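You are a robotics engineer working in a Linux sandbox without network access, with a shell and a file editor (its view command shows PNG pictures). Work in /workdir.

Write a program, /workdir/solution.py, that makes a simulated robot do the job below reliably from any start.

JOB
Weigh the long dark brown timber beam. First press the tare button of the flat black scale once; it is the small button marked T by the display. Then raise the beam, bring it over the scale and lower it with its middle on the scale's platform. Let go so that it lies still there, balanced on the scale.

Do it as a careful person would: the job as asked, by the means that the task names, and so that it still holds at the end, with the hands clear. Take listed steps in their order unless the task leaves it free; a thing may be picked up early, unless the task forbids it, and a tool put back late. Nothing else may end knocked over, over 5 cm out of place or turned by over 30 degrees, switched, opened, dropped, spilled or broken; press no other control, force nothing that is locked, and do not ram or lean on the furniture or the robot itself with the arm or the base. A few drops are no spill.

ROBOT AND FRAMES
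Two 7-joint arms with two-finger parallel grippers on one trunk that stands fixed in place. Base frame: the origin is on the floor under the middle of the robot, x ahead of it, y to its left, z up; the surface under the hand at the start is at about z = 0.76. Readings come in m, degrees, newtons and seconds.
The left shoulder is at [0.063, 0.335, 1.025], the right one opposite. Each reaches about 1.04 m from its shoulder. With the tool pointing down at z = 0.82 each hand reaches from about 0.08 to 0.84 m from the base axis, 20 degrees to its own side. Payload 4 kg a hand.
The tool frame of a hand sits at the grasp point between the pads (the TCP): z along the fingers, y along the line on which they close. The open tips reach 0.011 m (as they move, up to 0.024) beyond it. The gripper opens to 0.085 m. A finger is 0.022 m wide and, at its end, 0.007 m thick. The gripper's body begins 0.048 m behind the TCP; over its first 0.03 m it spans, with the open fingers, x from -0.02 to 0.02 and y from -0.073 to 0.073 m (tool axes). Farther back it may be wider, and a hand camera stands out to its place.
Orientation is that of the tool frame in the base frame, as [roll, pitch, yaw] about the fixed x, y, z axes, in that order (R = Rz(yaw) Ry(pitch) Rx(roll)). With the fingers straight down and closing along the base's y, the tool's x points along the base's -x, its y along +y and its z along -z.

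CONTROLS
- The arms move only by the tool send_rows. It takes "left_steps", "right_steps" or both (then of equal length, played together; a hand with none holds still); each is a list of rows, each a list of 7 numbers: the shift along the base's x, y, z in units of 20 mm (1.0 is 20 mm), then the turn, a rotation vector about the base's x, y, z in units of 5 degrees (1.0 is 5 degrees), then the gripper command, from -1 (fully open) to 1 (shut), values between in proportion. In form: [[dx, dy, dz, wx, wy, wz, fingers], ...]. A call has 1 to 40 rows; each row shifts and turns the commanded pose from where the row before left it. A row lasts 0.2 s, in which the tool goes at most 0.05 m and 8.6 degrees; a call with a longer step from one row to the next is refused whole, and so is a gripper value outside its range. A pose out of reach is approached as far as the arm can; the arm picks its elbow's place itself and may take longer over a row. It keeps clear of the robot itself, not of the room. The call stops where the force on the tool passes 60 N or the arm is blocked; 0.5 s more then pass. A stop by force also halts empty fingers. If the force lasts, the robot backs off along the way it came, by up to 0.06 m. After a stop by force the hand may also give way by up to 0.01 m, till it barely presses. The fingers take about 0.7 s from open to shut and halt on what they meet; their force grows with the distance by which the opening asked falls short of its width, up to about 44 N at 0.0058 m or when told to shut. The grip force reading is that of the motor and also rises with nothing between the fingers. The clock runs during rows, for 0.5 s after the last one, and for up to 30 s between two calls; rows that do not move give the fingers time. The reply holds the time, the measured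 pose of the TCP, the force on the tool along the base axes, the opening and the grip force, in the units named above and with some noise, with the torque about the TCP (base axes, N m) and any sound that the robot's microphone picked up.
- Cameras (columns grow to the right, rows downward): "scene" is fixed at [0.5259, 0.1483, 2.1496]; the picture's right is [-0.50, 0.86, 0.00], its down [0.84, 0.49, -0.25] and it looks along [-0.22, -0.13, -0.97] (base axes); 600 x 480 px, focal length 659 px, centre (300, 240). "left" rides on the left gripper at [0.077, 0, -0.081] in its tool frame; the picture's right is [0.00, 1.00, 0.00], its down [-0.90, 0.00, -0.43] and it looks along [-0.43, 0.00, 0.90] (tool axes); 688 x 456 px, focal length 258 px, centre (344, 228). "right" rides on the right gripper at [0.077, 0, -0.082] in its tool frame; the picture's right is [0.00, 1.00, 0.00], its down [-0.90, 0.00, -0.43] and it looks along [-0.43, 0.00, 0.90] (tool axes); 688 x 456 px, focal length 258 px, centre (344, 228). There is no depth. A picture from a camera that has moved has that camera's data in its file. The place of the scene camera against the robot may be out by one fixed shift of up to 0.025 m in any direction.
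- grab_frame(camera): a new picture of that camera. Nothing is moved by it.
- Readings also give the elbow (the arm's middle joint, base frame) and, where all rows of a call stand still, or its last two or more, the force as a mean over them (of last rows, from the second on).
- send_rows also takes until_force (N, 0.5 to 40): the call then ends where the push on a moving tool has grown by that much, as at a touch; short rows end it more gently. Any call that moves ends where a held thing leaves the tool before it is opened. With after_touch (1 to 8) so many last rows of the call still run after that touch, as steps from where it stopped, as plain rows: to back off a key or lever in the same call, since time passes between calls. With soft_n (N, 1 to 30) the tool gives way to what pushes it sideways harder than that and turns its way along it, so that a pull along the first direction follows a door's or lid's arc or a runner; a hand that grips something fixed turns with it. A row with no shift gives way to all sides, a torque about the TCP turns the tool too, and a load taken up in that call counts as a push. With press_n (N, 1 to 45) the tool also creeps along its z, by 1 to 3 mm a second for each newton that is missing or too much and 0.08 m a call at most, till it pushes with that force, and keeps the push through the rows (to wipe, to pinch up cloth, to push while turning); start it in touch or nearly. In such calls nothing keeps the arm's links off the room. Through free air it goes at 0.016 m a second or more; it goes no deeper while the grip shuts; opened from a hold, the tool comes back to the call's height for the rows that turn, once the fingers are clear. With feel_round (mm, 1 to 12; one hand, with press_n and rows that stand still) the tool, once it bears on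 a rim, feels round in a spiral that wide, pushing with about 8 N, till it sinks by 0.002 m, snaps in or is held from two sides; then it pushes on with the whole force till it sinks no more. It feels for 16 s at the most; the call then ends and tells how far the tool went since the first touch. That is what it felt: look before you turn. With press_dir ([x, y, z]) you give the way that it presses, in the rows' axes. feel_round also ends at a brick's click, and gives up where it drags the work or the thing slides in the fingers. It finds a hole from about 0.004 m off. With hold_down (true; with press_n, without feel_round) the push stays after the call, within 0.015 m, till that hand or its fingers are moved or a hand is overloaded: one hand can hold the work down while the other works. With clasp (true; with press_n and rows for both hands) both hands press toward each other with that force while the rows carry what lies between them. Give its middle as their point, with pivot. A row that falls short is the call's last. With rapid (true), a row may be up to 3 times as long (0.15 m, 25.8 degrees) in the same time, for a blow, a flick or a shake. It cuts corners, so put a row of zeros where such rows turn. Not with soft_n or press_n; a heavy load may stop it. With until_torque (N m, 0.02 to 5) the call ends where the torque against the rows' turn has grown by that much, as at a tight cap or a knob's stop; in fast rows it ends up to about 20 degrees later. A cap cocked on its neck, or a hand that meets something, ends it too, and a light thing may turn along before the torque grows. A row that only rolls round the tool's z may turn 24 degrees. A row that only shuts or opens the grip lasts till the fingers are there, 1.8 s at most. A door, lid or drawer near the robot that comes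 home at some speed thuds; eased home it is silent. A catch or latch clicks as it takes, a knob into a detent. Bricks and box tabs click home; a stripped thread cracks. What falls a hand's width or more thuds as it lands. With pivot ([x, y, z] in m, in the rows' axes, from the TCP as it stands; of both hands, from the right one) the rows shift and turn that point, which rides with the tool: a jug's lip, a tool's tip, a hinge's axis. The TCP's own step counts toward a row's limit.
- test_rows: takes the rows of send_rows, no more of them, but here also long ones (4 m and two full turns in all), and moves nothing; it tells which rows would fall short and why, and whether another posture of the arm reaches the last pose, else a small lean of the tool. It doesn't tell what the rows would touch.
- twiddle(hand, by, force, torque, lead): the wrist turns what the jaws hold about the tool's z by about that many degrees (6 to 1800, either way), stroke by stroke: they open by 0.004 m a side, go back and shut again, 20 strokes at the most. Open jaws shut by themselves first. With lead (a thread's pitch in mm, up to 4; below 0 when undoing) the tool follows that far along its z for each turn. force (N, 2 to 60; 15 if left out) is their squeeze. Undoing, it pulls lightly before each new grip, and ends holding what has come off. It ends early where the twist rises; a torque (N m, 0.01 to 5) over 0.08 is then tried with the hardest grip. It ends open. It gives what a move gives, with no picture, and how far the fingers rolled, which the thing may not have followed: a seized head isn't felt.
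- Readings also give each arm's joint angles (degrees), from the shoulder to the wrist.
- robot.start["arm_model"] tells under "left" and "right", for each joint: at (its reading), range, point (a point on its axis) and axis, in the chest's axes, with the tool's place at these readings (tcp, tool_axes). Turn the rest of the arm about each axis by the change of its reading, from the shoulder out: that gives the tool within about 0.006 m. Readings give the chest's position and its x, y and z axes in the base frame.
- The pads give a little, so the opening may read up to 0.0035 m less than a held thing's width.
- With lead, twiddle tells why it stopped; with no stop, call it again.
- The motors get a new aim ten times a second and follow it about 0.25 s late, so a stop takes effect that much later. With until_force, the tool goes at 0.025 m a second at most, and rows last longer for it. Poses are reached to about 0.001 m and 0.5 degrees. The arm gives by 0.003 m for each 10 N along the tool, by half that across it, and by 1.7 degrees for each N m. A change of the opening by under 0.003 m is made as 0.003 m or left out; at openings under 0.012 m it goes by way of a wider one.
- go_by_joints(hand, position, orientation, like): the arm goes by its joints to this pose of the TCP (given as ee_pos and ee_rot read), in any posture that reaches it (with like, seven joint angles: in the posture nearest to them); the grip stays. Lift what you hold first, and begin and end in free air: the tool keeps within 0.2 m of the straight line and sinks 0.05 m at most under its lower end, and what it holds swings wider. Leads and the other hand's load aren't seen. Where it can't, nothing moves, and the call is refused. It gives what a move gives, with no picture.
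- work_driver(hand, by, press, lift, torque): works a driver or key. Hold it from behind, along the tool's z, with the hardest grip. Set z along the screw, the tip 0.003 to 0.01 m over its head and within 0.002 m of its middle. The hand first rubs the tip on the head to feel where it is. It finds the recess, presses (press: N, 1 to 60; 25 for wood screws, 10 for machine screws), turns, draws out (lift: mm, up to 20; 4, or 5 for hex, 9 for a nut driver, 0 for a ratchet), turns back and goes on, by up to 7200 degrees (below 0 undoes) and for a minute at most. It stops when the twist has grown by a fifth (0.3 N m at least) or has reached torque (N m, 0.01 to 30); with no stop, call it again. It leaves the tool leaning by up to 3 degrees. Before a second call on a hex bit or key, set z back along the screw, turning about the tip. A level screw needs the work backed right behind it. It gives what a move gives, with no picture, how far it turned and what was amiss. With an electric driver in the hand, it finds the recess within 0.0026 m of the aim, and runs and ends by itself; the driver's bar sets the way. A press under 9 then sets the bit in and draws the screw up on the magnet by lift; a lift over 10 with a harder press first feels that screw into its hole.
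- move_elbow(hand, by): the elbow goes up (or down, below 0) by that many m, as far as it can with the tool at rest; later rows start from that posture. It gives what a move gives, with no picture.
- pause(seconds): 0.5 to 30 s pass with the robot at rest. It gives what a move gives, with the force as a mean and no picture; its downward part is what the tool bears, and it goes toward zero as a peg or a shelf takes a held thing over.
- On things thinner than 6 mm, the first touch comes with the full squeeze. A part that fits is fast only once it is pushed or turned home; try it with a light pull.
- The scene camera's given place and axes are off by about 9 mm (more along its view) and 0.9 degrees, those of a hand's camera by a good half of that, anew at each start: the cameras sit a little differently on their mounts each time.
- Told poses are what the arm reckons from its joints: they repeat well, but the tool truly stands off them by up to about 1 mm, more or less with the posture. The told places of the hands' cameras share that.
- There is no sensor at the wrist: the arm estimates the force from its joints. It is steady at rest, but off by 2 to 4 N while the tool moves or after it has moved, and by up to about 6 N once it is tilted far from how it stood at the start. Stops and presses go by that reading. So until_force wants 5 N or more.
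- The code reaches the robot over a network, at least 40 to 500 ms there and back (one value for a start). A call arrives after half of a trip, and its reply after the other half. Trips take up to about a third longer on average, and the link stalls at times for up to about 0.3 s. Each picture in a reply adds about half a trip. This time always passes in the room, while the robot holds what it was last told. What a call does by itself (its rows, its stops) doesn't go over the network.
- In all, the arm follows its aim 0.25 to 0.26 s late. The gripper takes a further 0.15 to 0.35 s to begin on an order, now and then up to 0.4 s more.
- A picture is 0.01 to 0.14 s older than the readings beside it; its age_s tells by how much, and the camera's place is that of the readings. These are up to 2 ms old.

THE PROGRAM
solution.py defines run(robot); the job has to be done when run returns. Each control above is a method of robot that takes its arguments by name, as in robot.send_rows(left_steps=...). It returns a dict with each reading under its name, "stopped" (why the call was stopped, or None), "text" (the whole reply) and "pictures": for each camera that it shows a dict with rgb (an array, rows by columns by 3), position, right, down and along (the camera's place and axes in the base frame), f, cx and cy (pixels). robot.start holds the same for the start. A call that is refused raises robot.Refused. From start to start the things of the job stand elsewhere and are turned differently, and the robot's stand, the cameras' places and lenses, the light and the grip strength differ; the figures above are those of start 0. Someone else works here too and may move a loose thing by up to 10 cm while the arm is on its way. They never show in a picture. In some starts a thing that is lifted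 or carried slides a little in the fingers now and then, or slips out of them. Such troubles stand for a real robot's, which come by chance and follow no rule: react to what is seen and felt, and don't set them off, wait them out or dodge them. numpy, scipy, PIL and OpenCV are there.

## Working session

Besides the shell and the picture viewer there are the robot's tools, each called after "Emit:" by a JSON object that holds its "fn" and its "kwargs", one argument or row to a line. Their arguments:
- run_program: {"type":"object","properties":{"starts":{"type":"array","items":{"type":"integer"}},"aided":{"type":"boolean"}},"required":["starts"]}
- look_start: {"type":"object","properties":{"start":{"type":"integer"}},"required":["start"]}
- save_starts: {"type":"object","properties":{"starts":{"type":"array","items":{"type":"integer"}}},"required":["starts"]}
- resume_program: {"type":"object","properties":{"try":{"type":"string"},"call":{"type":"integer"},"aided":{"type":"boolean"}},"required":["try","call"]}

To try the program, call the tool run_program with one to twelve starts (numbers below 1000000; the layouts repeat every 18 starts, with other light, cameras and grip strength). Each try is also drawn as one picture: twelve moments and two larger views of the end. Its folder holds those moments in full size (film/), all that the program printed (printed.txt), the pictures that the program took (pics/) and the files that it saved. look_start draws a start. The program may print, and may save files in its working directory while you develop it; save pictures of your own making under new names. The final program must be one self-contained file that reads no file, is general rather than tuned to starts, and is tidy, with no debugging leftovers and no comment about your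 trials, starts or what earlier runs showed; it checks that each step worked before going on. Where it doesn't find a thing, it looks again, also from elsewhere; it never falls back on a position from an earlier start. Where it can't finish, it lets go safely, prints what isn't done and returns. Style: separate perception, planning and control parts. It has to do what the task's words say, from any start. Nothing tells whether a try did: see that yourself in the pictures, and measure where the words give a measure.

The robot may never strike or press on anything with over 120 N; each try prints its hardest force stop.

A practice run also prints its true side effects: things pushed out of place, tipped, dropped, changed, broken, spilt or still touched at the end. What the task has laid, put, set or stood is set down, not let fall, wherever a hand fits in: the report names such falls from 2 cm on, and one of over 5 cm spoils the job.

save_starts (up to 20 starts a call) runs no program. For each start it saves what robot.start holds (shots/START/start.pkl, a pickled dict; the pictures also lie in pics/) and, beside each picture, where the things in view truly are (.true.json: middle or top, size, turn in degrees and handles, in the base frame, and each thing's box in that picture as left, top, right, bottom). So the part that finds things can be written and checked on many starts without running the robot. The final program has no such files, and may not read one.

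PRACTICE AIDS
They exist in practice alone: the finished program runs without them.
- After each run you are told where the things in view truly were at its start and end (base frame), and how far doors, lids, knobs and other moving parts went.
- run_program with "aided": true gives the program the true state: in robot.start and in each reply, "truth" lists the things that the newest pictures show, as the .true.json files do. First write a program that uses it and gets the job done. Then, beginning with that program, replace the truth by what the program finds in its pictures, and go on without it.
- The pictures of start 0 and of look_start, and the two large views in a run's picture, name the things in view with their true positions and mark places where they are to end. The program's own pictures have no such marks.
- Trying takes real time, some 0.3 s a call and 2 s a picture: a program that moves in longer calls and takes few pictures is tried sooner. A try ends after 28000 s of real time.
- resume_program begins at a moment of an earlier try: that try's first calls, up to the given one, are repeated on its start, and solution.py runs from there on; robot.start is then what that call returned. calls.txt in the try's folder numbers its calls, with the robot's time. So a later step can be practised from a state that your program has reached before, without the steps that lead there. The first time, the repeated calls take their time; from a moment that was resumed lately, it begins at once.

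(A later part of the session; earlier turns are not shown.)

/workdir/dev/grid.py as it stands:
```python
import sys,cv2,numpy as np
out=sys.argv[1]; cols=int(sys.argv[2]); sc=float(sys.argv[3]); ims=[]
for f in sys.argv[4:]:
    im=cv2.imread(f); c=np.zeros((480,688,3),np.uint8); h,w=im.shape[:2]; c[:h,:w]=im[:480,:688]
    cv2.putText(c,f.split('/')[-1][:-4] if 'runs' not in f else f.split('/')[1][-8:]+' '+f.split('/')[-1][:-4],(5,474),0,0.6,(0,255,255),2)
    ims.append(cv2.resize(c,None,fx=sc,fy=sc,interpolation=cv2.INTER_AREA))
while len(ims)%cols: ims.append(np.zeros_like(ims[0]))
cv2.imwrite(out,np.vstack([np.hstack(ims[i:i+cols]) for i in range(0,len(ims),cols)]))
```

Emit:
{"fn": "run_program", "kwargs": {
  "starts": [7,8,10,13,14,16],
  "aided": true
}}

```text
start 7: the program ran to its end; ended at 47 s after 43 calls; force stops 0; side effects: none; picture: runs/005_start7/film.png
truly, at the start (base frame, m): kitchen scale tare button middle [0.334, -0.225, 0.779], slid to -0.0 (shut 0.0, open 0.002); timber batten middle [0.402, 0.265, 0.78], turned -62.0 degrees; kitchen scale pan top [0.438, -0.17, 0.778], turned -90.0 degrees; kitchen scale middle [0.42, -0.17, 0.769], turned -90.0 degrees; tester switch middle [0.602, -0.15, 0.806], turned to -24.0 degrees (shut -24.0, open 24.0); lead tester middle [0.635, -0.21, 0.779], turned 90.0 degrees; green wire middle [0.677, 0.252, 0.77], turned to -0.0 degrees (shut -75.0, open 75.0); black wire middle [0.679, 0.252, 0.764], turned to -0.0 degrees (shut -75.0, open 75.0); red wire middle [0.68, 0.251, 0.763], turned to 0.0 degrees (shut -75.0, open 75.0); green wire middle [0.702, 0.241, 0.771], turned to 0.0 degrees (shut -75.0, open 75.0); black wire middle [0.703, 0.241, 0.767], turned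 to 0.0 degrees (shut -75.0, open 75.0); red wire middle [0.704, 0.241, 0.765], turned to -4.0 degrees (shut -75.0, open 75.0); black wire middle [0.754, 0.278, 0.802], turned to 0.0 degrees (shut -75.0, open 75.0); red wire middle [0.78, 0.273, 0.805], turned to -0.0 degrees (shut -75.0, open 75.0); black wire middle [0.786, 0.279, 0.815], turned to 0.0 degrees (shut -75.0, open 75.0); red wire middle [0.788, 0.287, 0.812], turned to 0.0 degrees (shut -75.0, open 75.0)
truly, at the end (base frame, m): kitchen scale tare button middle [0.334, -0.225, 0.779], slid to -0.0 (shut 0.0, open 0.002); timber batten middle [0.438, -0.171, 0.798], turned -90.0 degrees; kitchen scale pan top [0.438, -0.17, 0.778], turned -90.0 degrees; kitchen scale middle [0.42, -0.17, 0.769], turned -90.0 degrees; tester switch middle [0.602, -0.15, 0.806], turned to -24.0 degrees (shut -24.0, open 24.0); lead tester middle [0.635, -0.21, 0.779], turned 90.0 degrees; pliers middle [0.649, -0.472, 0.768], turned -178.0 degrees
truly, parts that move: kitchen scale tare button slides from 0 (shut) to 2 (open) mm: -0 at the start, -0 to -0 on the way, -0 at the end; tester switch turns from -24 (shut) to 24 (open) degrees: -24 at the start, -24 to -24 on the way, -24 at the end; green wire turns from -75 (shut) to 75 (open) degrees: -0 at the start, -0 to -0 on the way, -0 at the end; black wire turns from -75 (shut) to 75 (open) degrees: -0 at the start, -0 to -0 on the way, -0 at the end; red wire turns from -75 (shut) to 75 (open) degrees: 0 at the start, 0 to 0 on the way, 0 at the end; green wire turns from -75 (shut) to 75 (open) degrees: 0 at the start, 0 to 0 on the way, 0 at the end; black wire turns from -75 (shut) to 75 (open) degrees: 0 at the start, 0 to 0 on the way, 0 at the end; red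 wire turns from -75 (shut) to 75 (open) degrees: -4 at the start, -4 to -4 on the way, -4 at the end

start 8: the program ran to its end; ended at 54 s after 43 calls; force stops 0; side effects: none; picture: runs/005_start8/film.png
truly, at the start (base frame, m): kitchen scale tare button middle [0.434, -0.275, 0.779], slid to -0.0 (shut 0.0, open 0.002); timber batten middle [0.486, 0.143, 0.78], turned -109.0 degrees; kitchen scale pan top [0.538, -0.22, 0.778], turned -90.0 degrees; kitchen scale middle [0.52, -0.22, 0.769], turned -90.0 degrees; tester switch middle [0.702, -0.2, 0.806], turned to -24.0 degrees (shut -24.0, open 24.0); lead tester middle [0.735, -0.26, 0.779], turned 90.0 degrees; green wire middle [0.777, 0.202, 0.77], turned to -0.0 degrees (shut -75.0, open 75.0); red wire middle [0.78, 0.202, 0.763], turned to 0.0 degrees (shut -75.0, open 75.0)
truly, at the end (base frame, m): kitchen scale tare button middle [0.434, -0.275, 0.779], slid to -0.0 (shut 0.0, open 0.002); timber batten middle [0.537, -0.22, 0.798], turned -90.0 degrees; kitchen scale pan top [0.538, -0.22, 0.778], turned -90.0 degrees; kitchen scale middle [0.52, -0.22, 0.769], turned -90.0 degrees; tester switch middle [0.702, -0.2, 0.806], turned to -24.0 degrees (shut -24.0, open 24.0); lead tester middle [0.735, -0.26, 0.779], turned 90.0 degrees; pliers middle [0.749, -0.522, 0.768], turned -178.0 degrees
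truly, parts that move: kitchen scale tare button slides from 0 (shut) to 2 (open) mm: -0 at the start, -0 to -0 on the way, -0 at the end; tester switch turns from -24 (shut) to 24 (open) degrees: -24 at the start, -24 to -24 on the way, -24 at the end; green wire turns from -75 (shut) to 75 (open) degrees: -0 at the start, -0 to -0 on the way, 0 at the end; red wire turns from -75 (shut) to 75 (open) degrees: 0 at the start, 0 to 0 on the way, 0 at the end

start 10: the program ran to its end; ended at 57 s after 44 calls; force stops 0; side effects: none; picture: runs/005_start10/film.png
truly, at the start (base frame, m): kitchen scale tare button middle [0.434, -0.225, 0.779], slid to -0.0 (shut 0.0, open 0.002); timber batten middle [0.46, 0.298, 0.78], turned 96.0 degrees; kitchen scale pan top [0.538, -0.17, 0.778], turned -90.0 degrees; kitchen scale middle [0.52, -0.17, 0.769], turned -90.0 degrees; tester switch middle [0.702, -0.15, 0.806], turned to -24.0 degrees (shut -24.0, open 24.0); lead tester middle [0.735, -0.21, 0.779], turned 90.0 degrees
truly, at the end (base frame, m): kitchen scale tare button middle [0.434, -0.225, 0.779], slid to -0.0 (shut 0.0, open 0.002); timber batten middle [0.537, -0.169, 0.798], turned 90.0 degrees; kitchen scale pan top [0.538, -0.17, 0.778], turned -90.0 degrees; kitchen scale middle [0.52, -0.17, 0.769], turned -90.0 degrees; tester switch middle [0.702, -0.15, 0.806], turned to -24.0 degrees (shut -24.0, open 24.0); lead tester middle [0.735, -0.21, 0.779], turned 90.0 degrees; pliers middle [0.749, -0.472, 0.768], turned -178.0 degrees
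truly, parts that move: kitchen scale tare button slides from 0 (shut) to 2 (open) mm: -0 at the start, -0 to -0 on the way, -0 at the end; tester switch turns from -24 (shut) to 24 (open) degrees: -24 at the start, -24 to -24 on the way, -24 at the end; green wire turns from -75 (shut) to 75 (open) degrees: -0 at the start, -0 to -0 on the way, -0 at the end; green wire turns from -75 (shut) to 75 (open) degrees: 0 at the start, 0 to 0 on the way, 0 at the end; green wire turns from -75 (shut) to 75 (open) degrees: 0 at the start, 0 to 0 on the way, 0 at the end; red wire turns from -75 (shut) to 75 (open) degrees: -0 at the start, -0 to -0 on the way, -0 at the end; black wire turns from -75 (shut) to 75 (open) degrees: 0 at the start, 0 to 0 on the way, 0 at the end

start 13: the program ran to its end; ended at 46 s after 43 calls; force stops 0; side effects: none; picture: runs/005_start13/film.png
truly, at the start (base frame, m): kitchen scale tare button middle [0.384, -0.275, 0.779], slid to -0.0 (shut 0.0, open 0.002); timber batten middle [0.56, 0.3, 0.78], turned -84.0 degrees; kitchen scale pan top [0.488, -0.22, 0.778], turned -90.0 degrees; kitchen scale middle [0.47, -0.22, 0.769], turned -90.0 degrees; tester switch middle [0.652, -0.2, 0.806], turned to -24.0 degrees (shut -24.0, open 24.0); lead tester middle [0.685, -0.26, 0.779], turned 90.0 degrees; green wire middle [0.727, 0.202, 0.77], turned to -0.0 degrees (shut -75.0, open 75.0); black wire middle [0.728, 0.203, 0.764], turned to -0.0 degrees (shut -75.0, open 75.0); red wire middle [0.73, 0.202, 0.763], turned to 0.0 degrees (shut -75.0, open 75.0); green wire middle [0.752, 0.191, 0.771], turned to 0.0 degrees (shut -75.0, open 75.0); pliers middle [0.699, -0.522, 0.768], turned -178.0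 degrees; red wire middle [0.803, 0.219, 0.802], turned to -0.0 degrees (shut -75.0, open 75.0); green wire middle [0.802, 0.224, 0.802], turned to 0.0 degrees (shut -75.0, open 75.0); black wire middle [0.804, 0.228, 0.802], turned to 0.0 degrees (shut -75.0, open 75.0); red reject tray middle [0.87, -0.29, 0.782], turned 94.0 degrees
truly, at the end (base frame, m): kitchen scale tare button middle [0.384, -0.275, 0.779], slid to -0.0 (shut 0.0, open 0.002); timber batten middle [0.487, -0.219, 0.798], turned -90.0 degrees; kitchen scale pan top [0.488, -0.22, 0.778], turned -90.0 degrees; kitchen scale middle [0.47, -0.22, 0.769], turned -90.0 degrees; tester switch middle [0.652, -0.2, 0.806], turned to -24.0 degrees (shut -24.0, open 24.0); lead tester middle [0.685, -0.26, 0.779], turned 90.0 degrees; pliers middle [0.699, -0.522, 0.768], turned -178.0 degrees
truly, parts that move: kitchen scale tare button slides from 0 (shut) to 2 (open) mm: -0 at the start, -0 to -0 on the way, -0 at the end; tester switch turns from -24 (shut) to 24 (open) degrees: -24 at the start, -24 to -24 on the way, -24 at the end; green wire turns from -75 (shut) to 75 (open) degrees: -0 at the start, -0 to -0 on the way, -0 at the end; black wire turns from -75 (shut) to 75 (open) degrees: -0 at the start, -0 to -0 on the way, -0 at the end; red wire turns from -75 (shut) to 75 (open) degrees: 0 at the start, 0 to 0 on the way, 0 at the end; green wire turns from -75 (shut) to 75 (open) degrees: 0 at the start, 0 to 0 on the way, 0 at the end; red wire turns from -75 (shut) to 75 (open) degrees: -0 at the start, -0 to -0 on the way, -0 at the end; green wire turns from -75 (shut) to 75 (open) degrees: 0 at the start, 0 to 0 on the way, 0 at the end

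start 14: the program ran to its end; ended at 52 s after 43 calls; force stops 0; side effects: none; picture: runs/005_start14/film.png
truly, at the start (base frame, m): kitchen scale tare button middle [0.384, -0.325, 0.779], slid to -0.0 (shut 0.0, open 0.002); timber batten middle [0.43, 0.372, 0.78], turned -106.0 degrees; kitchen scale pan top [0.488, -0.27, 0.778], turned -90.0 degrees; green wire middle [0.727, 0.152, 0.77], turned to -0.0 degrees (shut -75.0, open 75.0); kitchen scale middle [0.47, -0.27, 0.769], turned -90.0 degrees; green wire middle [0.802, 0.174, 0.802], turned to 0.0 degrees (shut -75.0, open 75.0); black wire middle [0.804, 0.178, 0.802], turned to 0.0 degrees (shut -75.0, open 75.0); black wire middle [0.836, 0.179, 0.815], turned to 0.0 degrees (shut -75.0, open 75.0); tester switch middle [0.652, -0.25, 0.806], turned to -24.0 degrees (shut -24.0, open 24.0); red wire middle [0.837, 0.187, 0.812], turned to 0.0 degrees (shut -75.0, open 75.0); soldered lead middle [0.707, 0.359, 0.772], turned 90.0 degrees; soldered lead middle [0.729, 0.349, 0.771], turned 90.0 degrees; soldered lead middle [0.747, 0.355, 0.777], turned 91.0 degrees; stiff wiring lead middle [0.862, 0.129, 0.805], turned 89.0 degrees; lead tester middle [0.685, -0.31, 0.779], turned 90.0 degrees; pliable wiring lead middle [0.873, 0.071, 0.798], turned 168.0 degrees
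truly, at the end (base frame, m): kitchen scale tare button middle [0.384, -0.325, 0.779], slid to -0.0 (shut 0.0, open 0.002); timber batten middle [0.487, -0.267, 0.798], turned -90.0 degrees; kitchen scale pan top [0.488, -0.27, 0.778], turned -90.0 degrees; kitchen scale middle [0.47, -0.27, 0.769], turned -90.0 degrees; tester switch middle [0.652, -0.25, 0.806], turned to -24.0 degrees (shut -24.0, open 24.0); lead tester middle [0.685, -0.31, 0.779], turned 90.0 degrees; pliers middle [0.699, -0.572, 0.768], turned -178.0 degrees
truly, parts that move: kitchen scale tare button slides from 0 (shut) to 2 (open) mm: -0 at the start, -0 to -0 on the way, -0 at the end; green wire turns from -75 (shut) to 75 (open) degrees: -0 at the start, -0 to -0 on the way, -0 at the end; green wire turns from -75 (shut) to 75 (open) degrees: 0 at the start, 0 to 0 on the way, 0 at the end; black wire turns from -75 (shut) to 75 (open) degrees: 0 at the start, 0 to 0 on the way, 0 at the end; black wire turns from -75 (shut) to 75 (open) degrees: 0 at the start, 0 to 0 on the way, 0 at the end; tester switch turns from -24 (shut) to 24 (open) degrees: -24 at the start, -24 to -24 on the way, -24 at the end; red wire turns from -75 (shut) to 75 (open) degrees: 0 at the start, 0 to 0 on the way, 0 at the end; black wire turns from -75 (shut) to 75 (open) degrees: -0 at the start, -0 to -0 on the way, -0 at the end

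start 16: the program ran to its end; ended at 48 s after 42 calls; force stops 0; side effects: none; picture: runs/005_start16/film.png
truly, at the start (base frame, m): kitchen scale tare button middle [0.434, -0.225, 0.779], slid to -0.0 (shut 0.0, open 0.002); timber batten middle [0.519, 0.415, 0.78], turned -101.0 degrees; kitchen scale pan top [0.538, -0.17, 0.778], turned -90.0 degrees; kitchen scale middle [0.52, -0.17, 0.769], turned -90.0 degrees; green wire middle [0.777, 0.252, 0.77], turned to -0.0 degrees (shut -75.0, open 75.0); black wire middle [0.778, 0.253, 0.764], turned to -0.0 degrees (shut -75.0, open 75.0); tester switch middle [0.702, -0.15, 0.806], turned to -24.0 degrees (shut -24.0, open 24.0); soldered lead middle [0.757, 0.459, 0.772], turned 90.0 degrees; green wire middle [0.852, 0.274, 0.802], turned to 0.0 degrees (shut -75.0, open 75.0); red wire middle [0.853, 0.269, 0.802], turned to -0.0 degrees (shut -75.0, open 75.0); black wire middle [0.854, 0.278, 0.802], turned to 0.0 degrees (shut -75.0, open 75.0); soldered lead middle [0.779, 0.449, 0.771], turned 90.0 degrees; lead tester middle [0.735, -0.21, 0.779], turned 90.0 degrees; soldered lead middle [0.797, 0.455, 0.777], turned 91.0 degrees; black wire middle [0.886, 0.279, 0.815], turned to 0.0 degrees (shut -75.0, open 75.0); red wire middle [0.887, 0.287, 0.812], turned to 0.0 degrees (shut -75.0, open 75.0)
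truly, at the end (base frame, m): kitchen scale tare button middle [0.434, -0.225, 0.779], slid to -0.0 (shut 0.0, open 0.002); timber batten middle [0.538, -0.169, 0.798], turned -90.0 degrees; kitchen scale pan top [0.538, -0.17, 0.778], turned -90.0 degrees; kitchen scale middle [0.52, -0.17, 0.769], turned -90.0 degrees; tester switch middle [0.702, -0.15, 0.806], turned to -24.0 degrees (shut -24.0, open 24.0); lead tester middle [0.735, -0.21, 0.779], turned 90.0 degrees; pliers middle [0.749, -0.472, 0.768], turned -178.0 degrees
truly, parts that move: kitchen scale tare button slides from 0 (shut) to 2 (open) mm: -0 at the start, -0 to -0 on the way, -0 at the end; green wire turns from -75 (shut) to 75 (open) degrees: -0 at the start, -0 to -0 on the way, -0 at the end; black wire turns from -75 (shut) to 75 (open) degrees: -0 at the start, -0 to -0 on the way, -0 at the end; tester switch turns from -24 (shut) to 24 (open) degrees: -24 at the start, -24 to -24 on the way, -24 at the end; green wire turns from -75 (shut) to 75 (open) degrees: 0 at the start, 0 to 0 on the way, 0 at the end; red wire turns from -75 (shut) to 75 (open) degrees: -0 at the start, -0 to -0 on the way, -0 at the end; black wire turns from -75 (shut) to 75 (open) degrees: 0 at the start, 0 to 0 on the way, 0 at the end; black wire turns from -75 (shut) to 75 (open) degrees: 0 at the start, 0 to 0 on the way, 0 at the end
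```

```bash
cd /workdir && for s in 7 8 10 13 14 16; do echo "== $s"; grep -n TRUTH runs/005_start$s/dbg.txt | sed -n 2p | cut -c1-120; grep -E "^(press|down|carry|view)" runs/005_start$s/dbg.txt | sed -E 's/F .* gap/gap/' | cut -c1-150 | sed -n '1p;4p;7p'; done
P=runs/004_start2/pics; ls $P/*.png | xargs -n1 basename | tr '\n' ' '; python3 dev/grid.py dev/g.png 3 0.8 $(ls $P/*_right.png | sed -n '2p;4p;5p;7p;9p;10p;11p') $(ls $P/*_left.png | sed -n '2p;3p')
```

```text
== 7
14:   TRUTH grip [([0.401, 0.264, 0.78], -62.0, 0), ([0.42, -0.17, 0.769], -90.0, 0)]
press t 10.9 [0.3336, -0.2254, 0.8323] gap 0.0 19.1 [-13  27 -44 131  35  33 122] ['a touch in row 10; it went on from row 13', 'heard: click']
down t 22.7 [0.4009, 0.2654, 0.7879] gap 0.0853 0.1 [-36  39 -35 136 -56   3 127] []
carry t 34.4 [0.4371, -0.1705, 0.8247] gap 0.0621 24.8 [ 42  45  -3  88 -30  32  69] []
== 8
15:   TRUTH lift [([0.486, 0.141, 0.817], -110.0, 0), ([0.52, -0.22, 0.769], -90.0, 0)]
press t 13.1 [0.4339, -0.2751, 0.8326] gap 0.0 22.7 [-34  49 -68 115  56  57 118] ['a touch in row 11; it went on from row 13', 'heard: click']
down t 24.4 [0.4864, 0.1439, 0.7878] gap 0.0853 0.1 [  2  45  -8 101 -28  43 123] []
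carry t 38.3 [0.5375, -0.2195, 0.8265] gap 0.062 30.3 [ 43  57   4  60 -30  49  66] []
== 10
14:   TRUTH grip [([0.458, 0.298, 0.78], 96.0, 0), ([0.52, -0.17, 0.769], -90.0, 0)]
press t 13.2 [0.4345, -0.2247, 0.8324] gap 0.0 22.2 [-23  44 -59 114  49  52 117] ['a touch in row 10; it went on from row 13', 'heard: click']
down t 25.9 [0.4587, 0.2974, 0.7873] gap 0.0853 0.0 [-21  39 -10 116 -35  34 128] []
carry t 41.3 [0.539, -0.1689, 0.8244] gap 0.0619 34.8 [ 37  54   0  69 -28  45  70] []
== 13
15:   TRUTH lift [([0.56, 0.301, 0.817], -84.0, 1), ([0.47, -0.22, 0.769], -90.0, 0)]
press t 10.5 [0.3838, -0.2754, 0.8327] gap 0.0 30.7 [-27  34 -51 124  42  41 128] ['a touch in row 10; it went on from row 13', 'heard: click']
down t 21.5 [0.5605, 0.2995, 0.7886] gap 0.0852 0.0 [-20  47 -13  96 -22  42 111] []
carry t 34.0 [0.4876, -0.2192, 0.8242] gap 0.062 37.3 [ 42  53  -4  70 -22  41  60] []
== 14
14:   TRUTH grip [([0.431, 0.372, 0.78], -106.0, 0), ([0.47, -0.27, 0.769], -90.0, 0)]
press t 12.0 [0.3844, -0.3247, 0.8327] gap 0.0 24.7 [128 -53  99 128  63  62 114] ['a touch in row 9; it went on from row 13', 'heard: click']
down t 22.9 [0.4295, 0.3714, 0.7882] gap 0.0853 0.1 [-34  43 -16 108 -13  46 136] []
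carry t 38.4 [0.4876, -0.2693, 0.8263] gap 0.0619 32.2 [ 47  58  -2  60 -21  46  55] []
== 16
15:   TRUTH lift [([0.519, 0.417, 0.817], -101.0, 0), ([0.52, -0.17, 0.769], -90.0, 0)]
press t 11.2 [0.4344, -0.2255, 0.8322] gap 0.0 27.2 [-23  45 -60 113  49  53 117] ['a touch in row 11; it went on from row 13', 'heard: click']
down t 22.3 [0.519, 0.4138, 0.7882] gap 0.0851 0.1 [-48  58 -44  88  17  58 106] []
carry t 35.7 [0.5383, -0.1706, 0.8253] gap 0.062 32.4 [ 23  58 -31  68   9  42  47] []
000_left.png 000_right.png 000_scene.png 002_left.png 003_right.png 004_scene.png 006_right.png 008_right.png 014_left.png 015_right.png 018_left.png 019_right.png 025_left.png 026_right.png 029_left.png 030_right.png 033_left.png 034_right.png 036_left.png 037_right.png 047_left.png 048_right.png 049_scene.png 
```

View /workdir/dev/g.png

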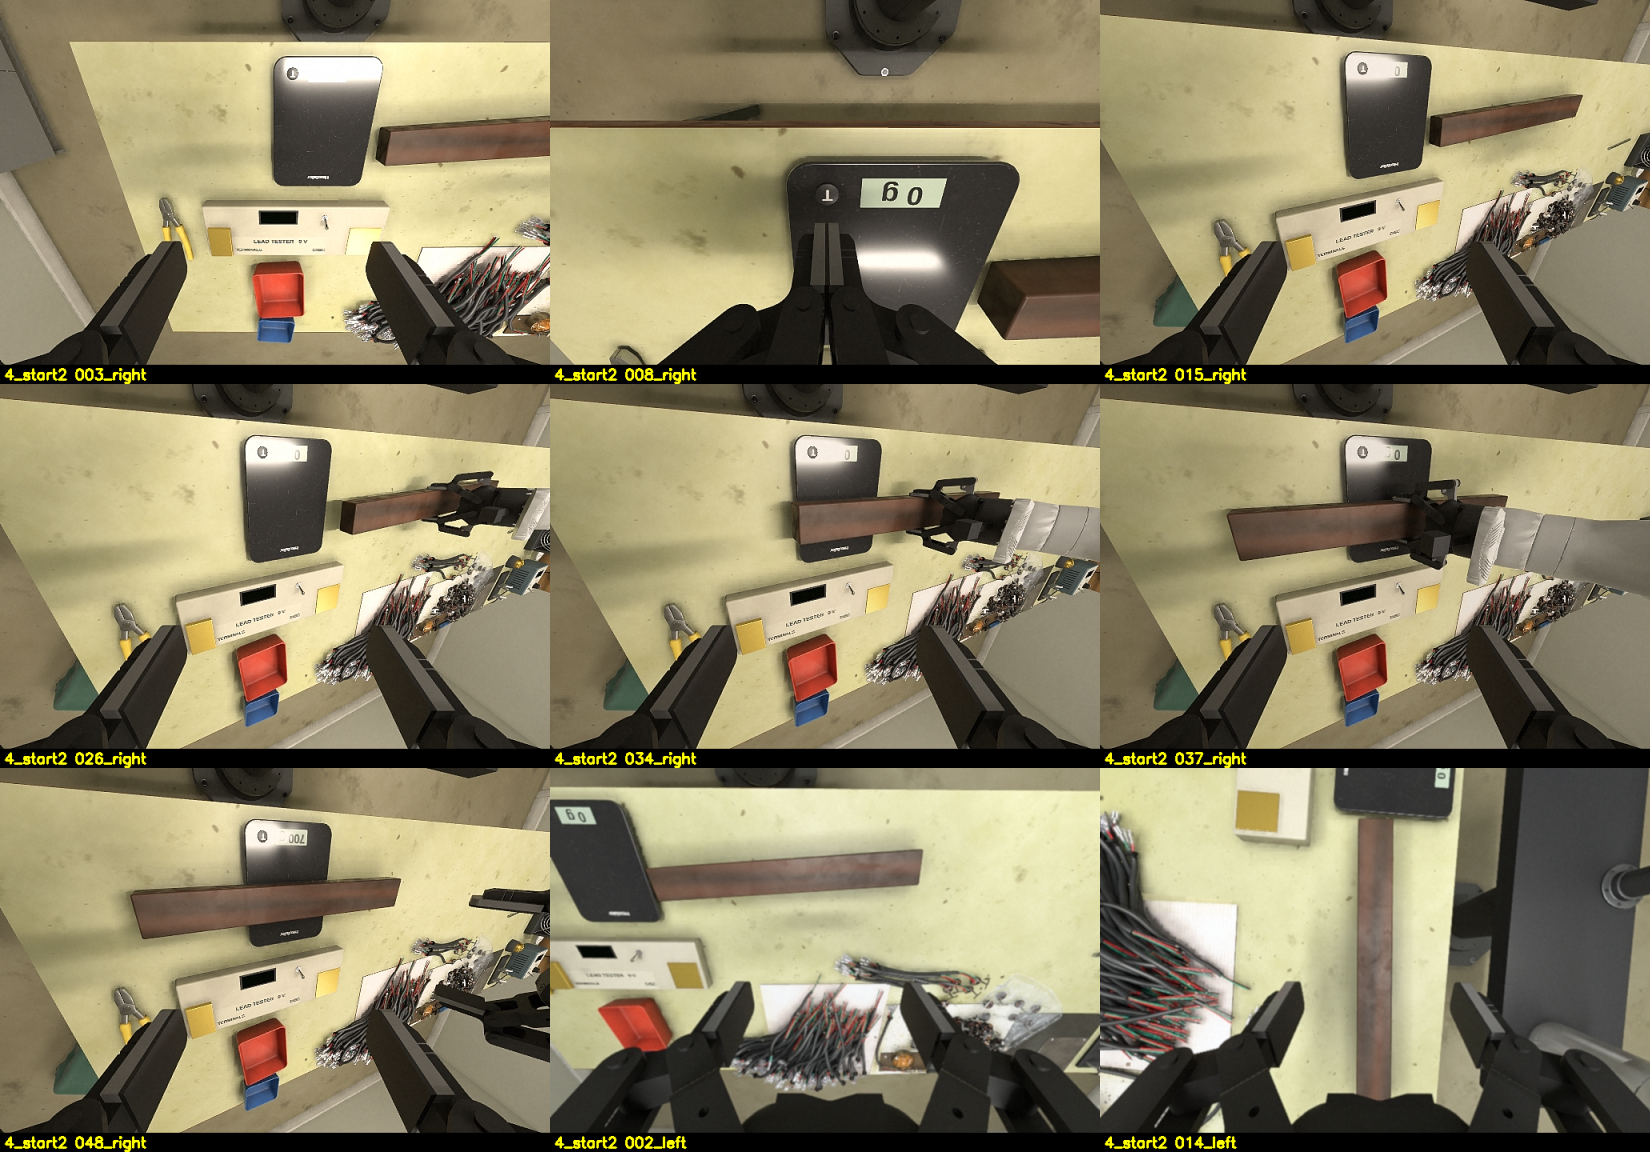

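```bash
cd /workdir && python3 - <<'E'
import cv2,numpy as np,glob
def crop(f,x0,y0,x1,y1,s,g=1):
    im=cv2.imread(f)[y0:y1,x0:x1]; im=(255*(im/255.)**g).astype(np.uint8)
    return cv2.resize(im,None,fx=s,fy=s,interpolation=cv2.INTER_CUBIC)
a=crop('runs/003_start9/pics/052_left.png',130,265,250,415,4,0.6)
b=crop('runs/003_start9/pics/052_left.png',425,265,545,415,4,0.6)
c=crop('runs/004_start2/pics/008_right.png',285,180,485,330,4,0.6)
cv2.imwrite('dev/g.png',np.hstack([a,b,c]))
E
```

```text
(no output)
```

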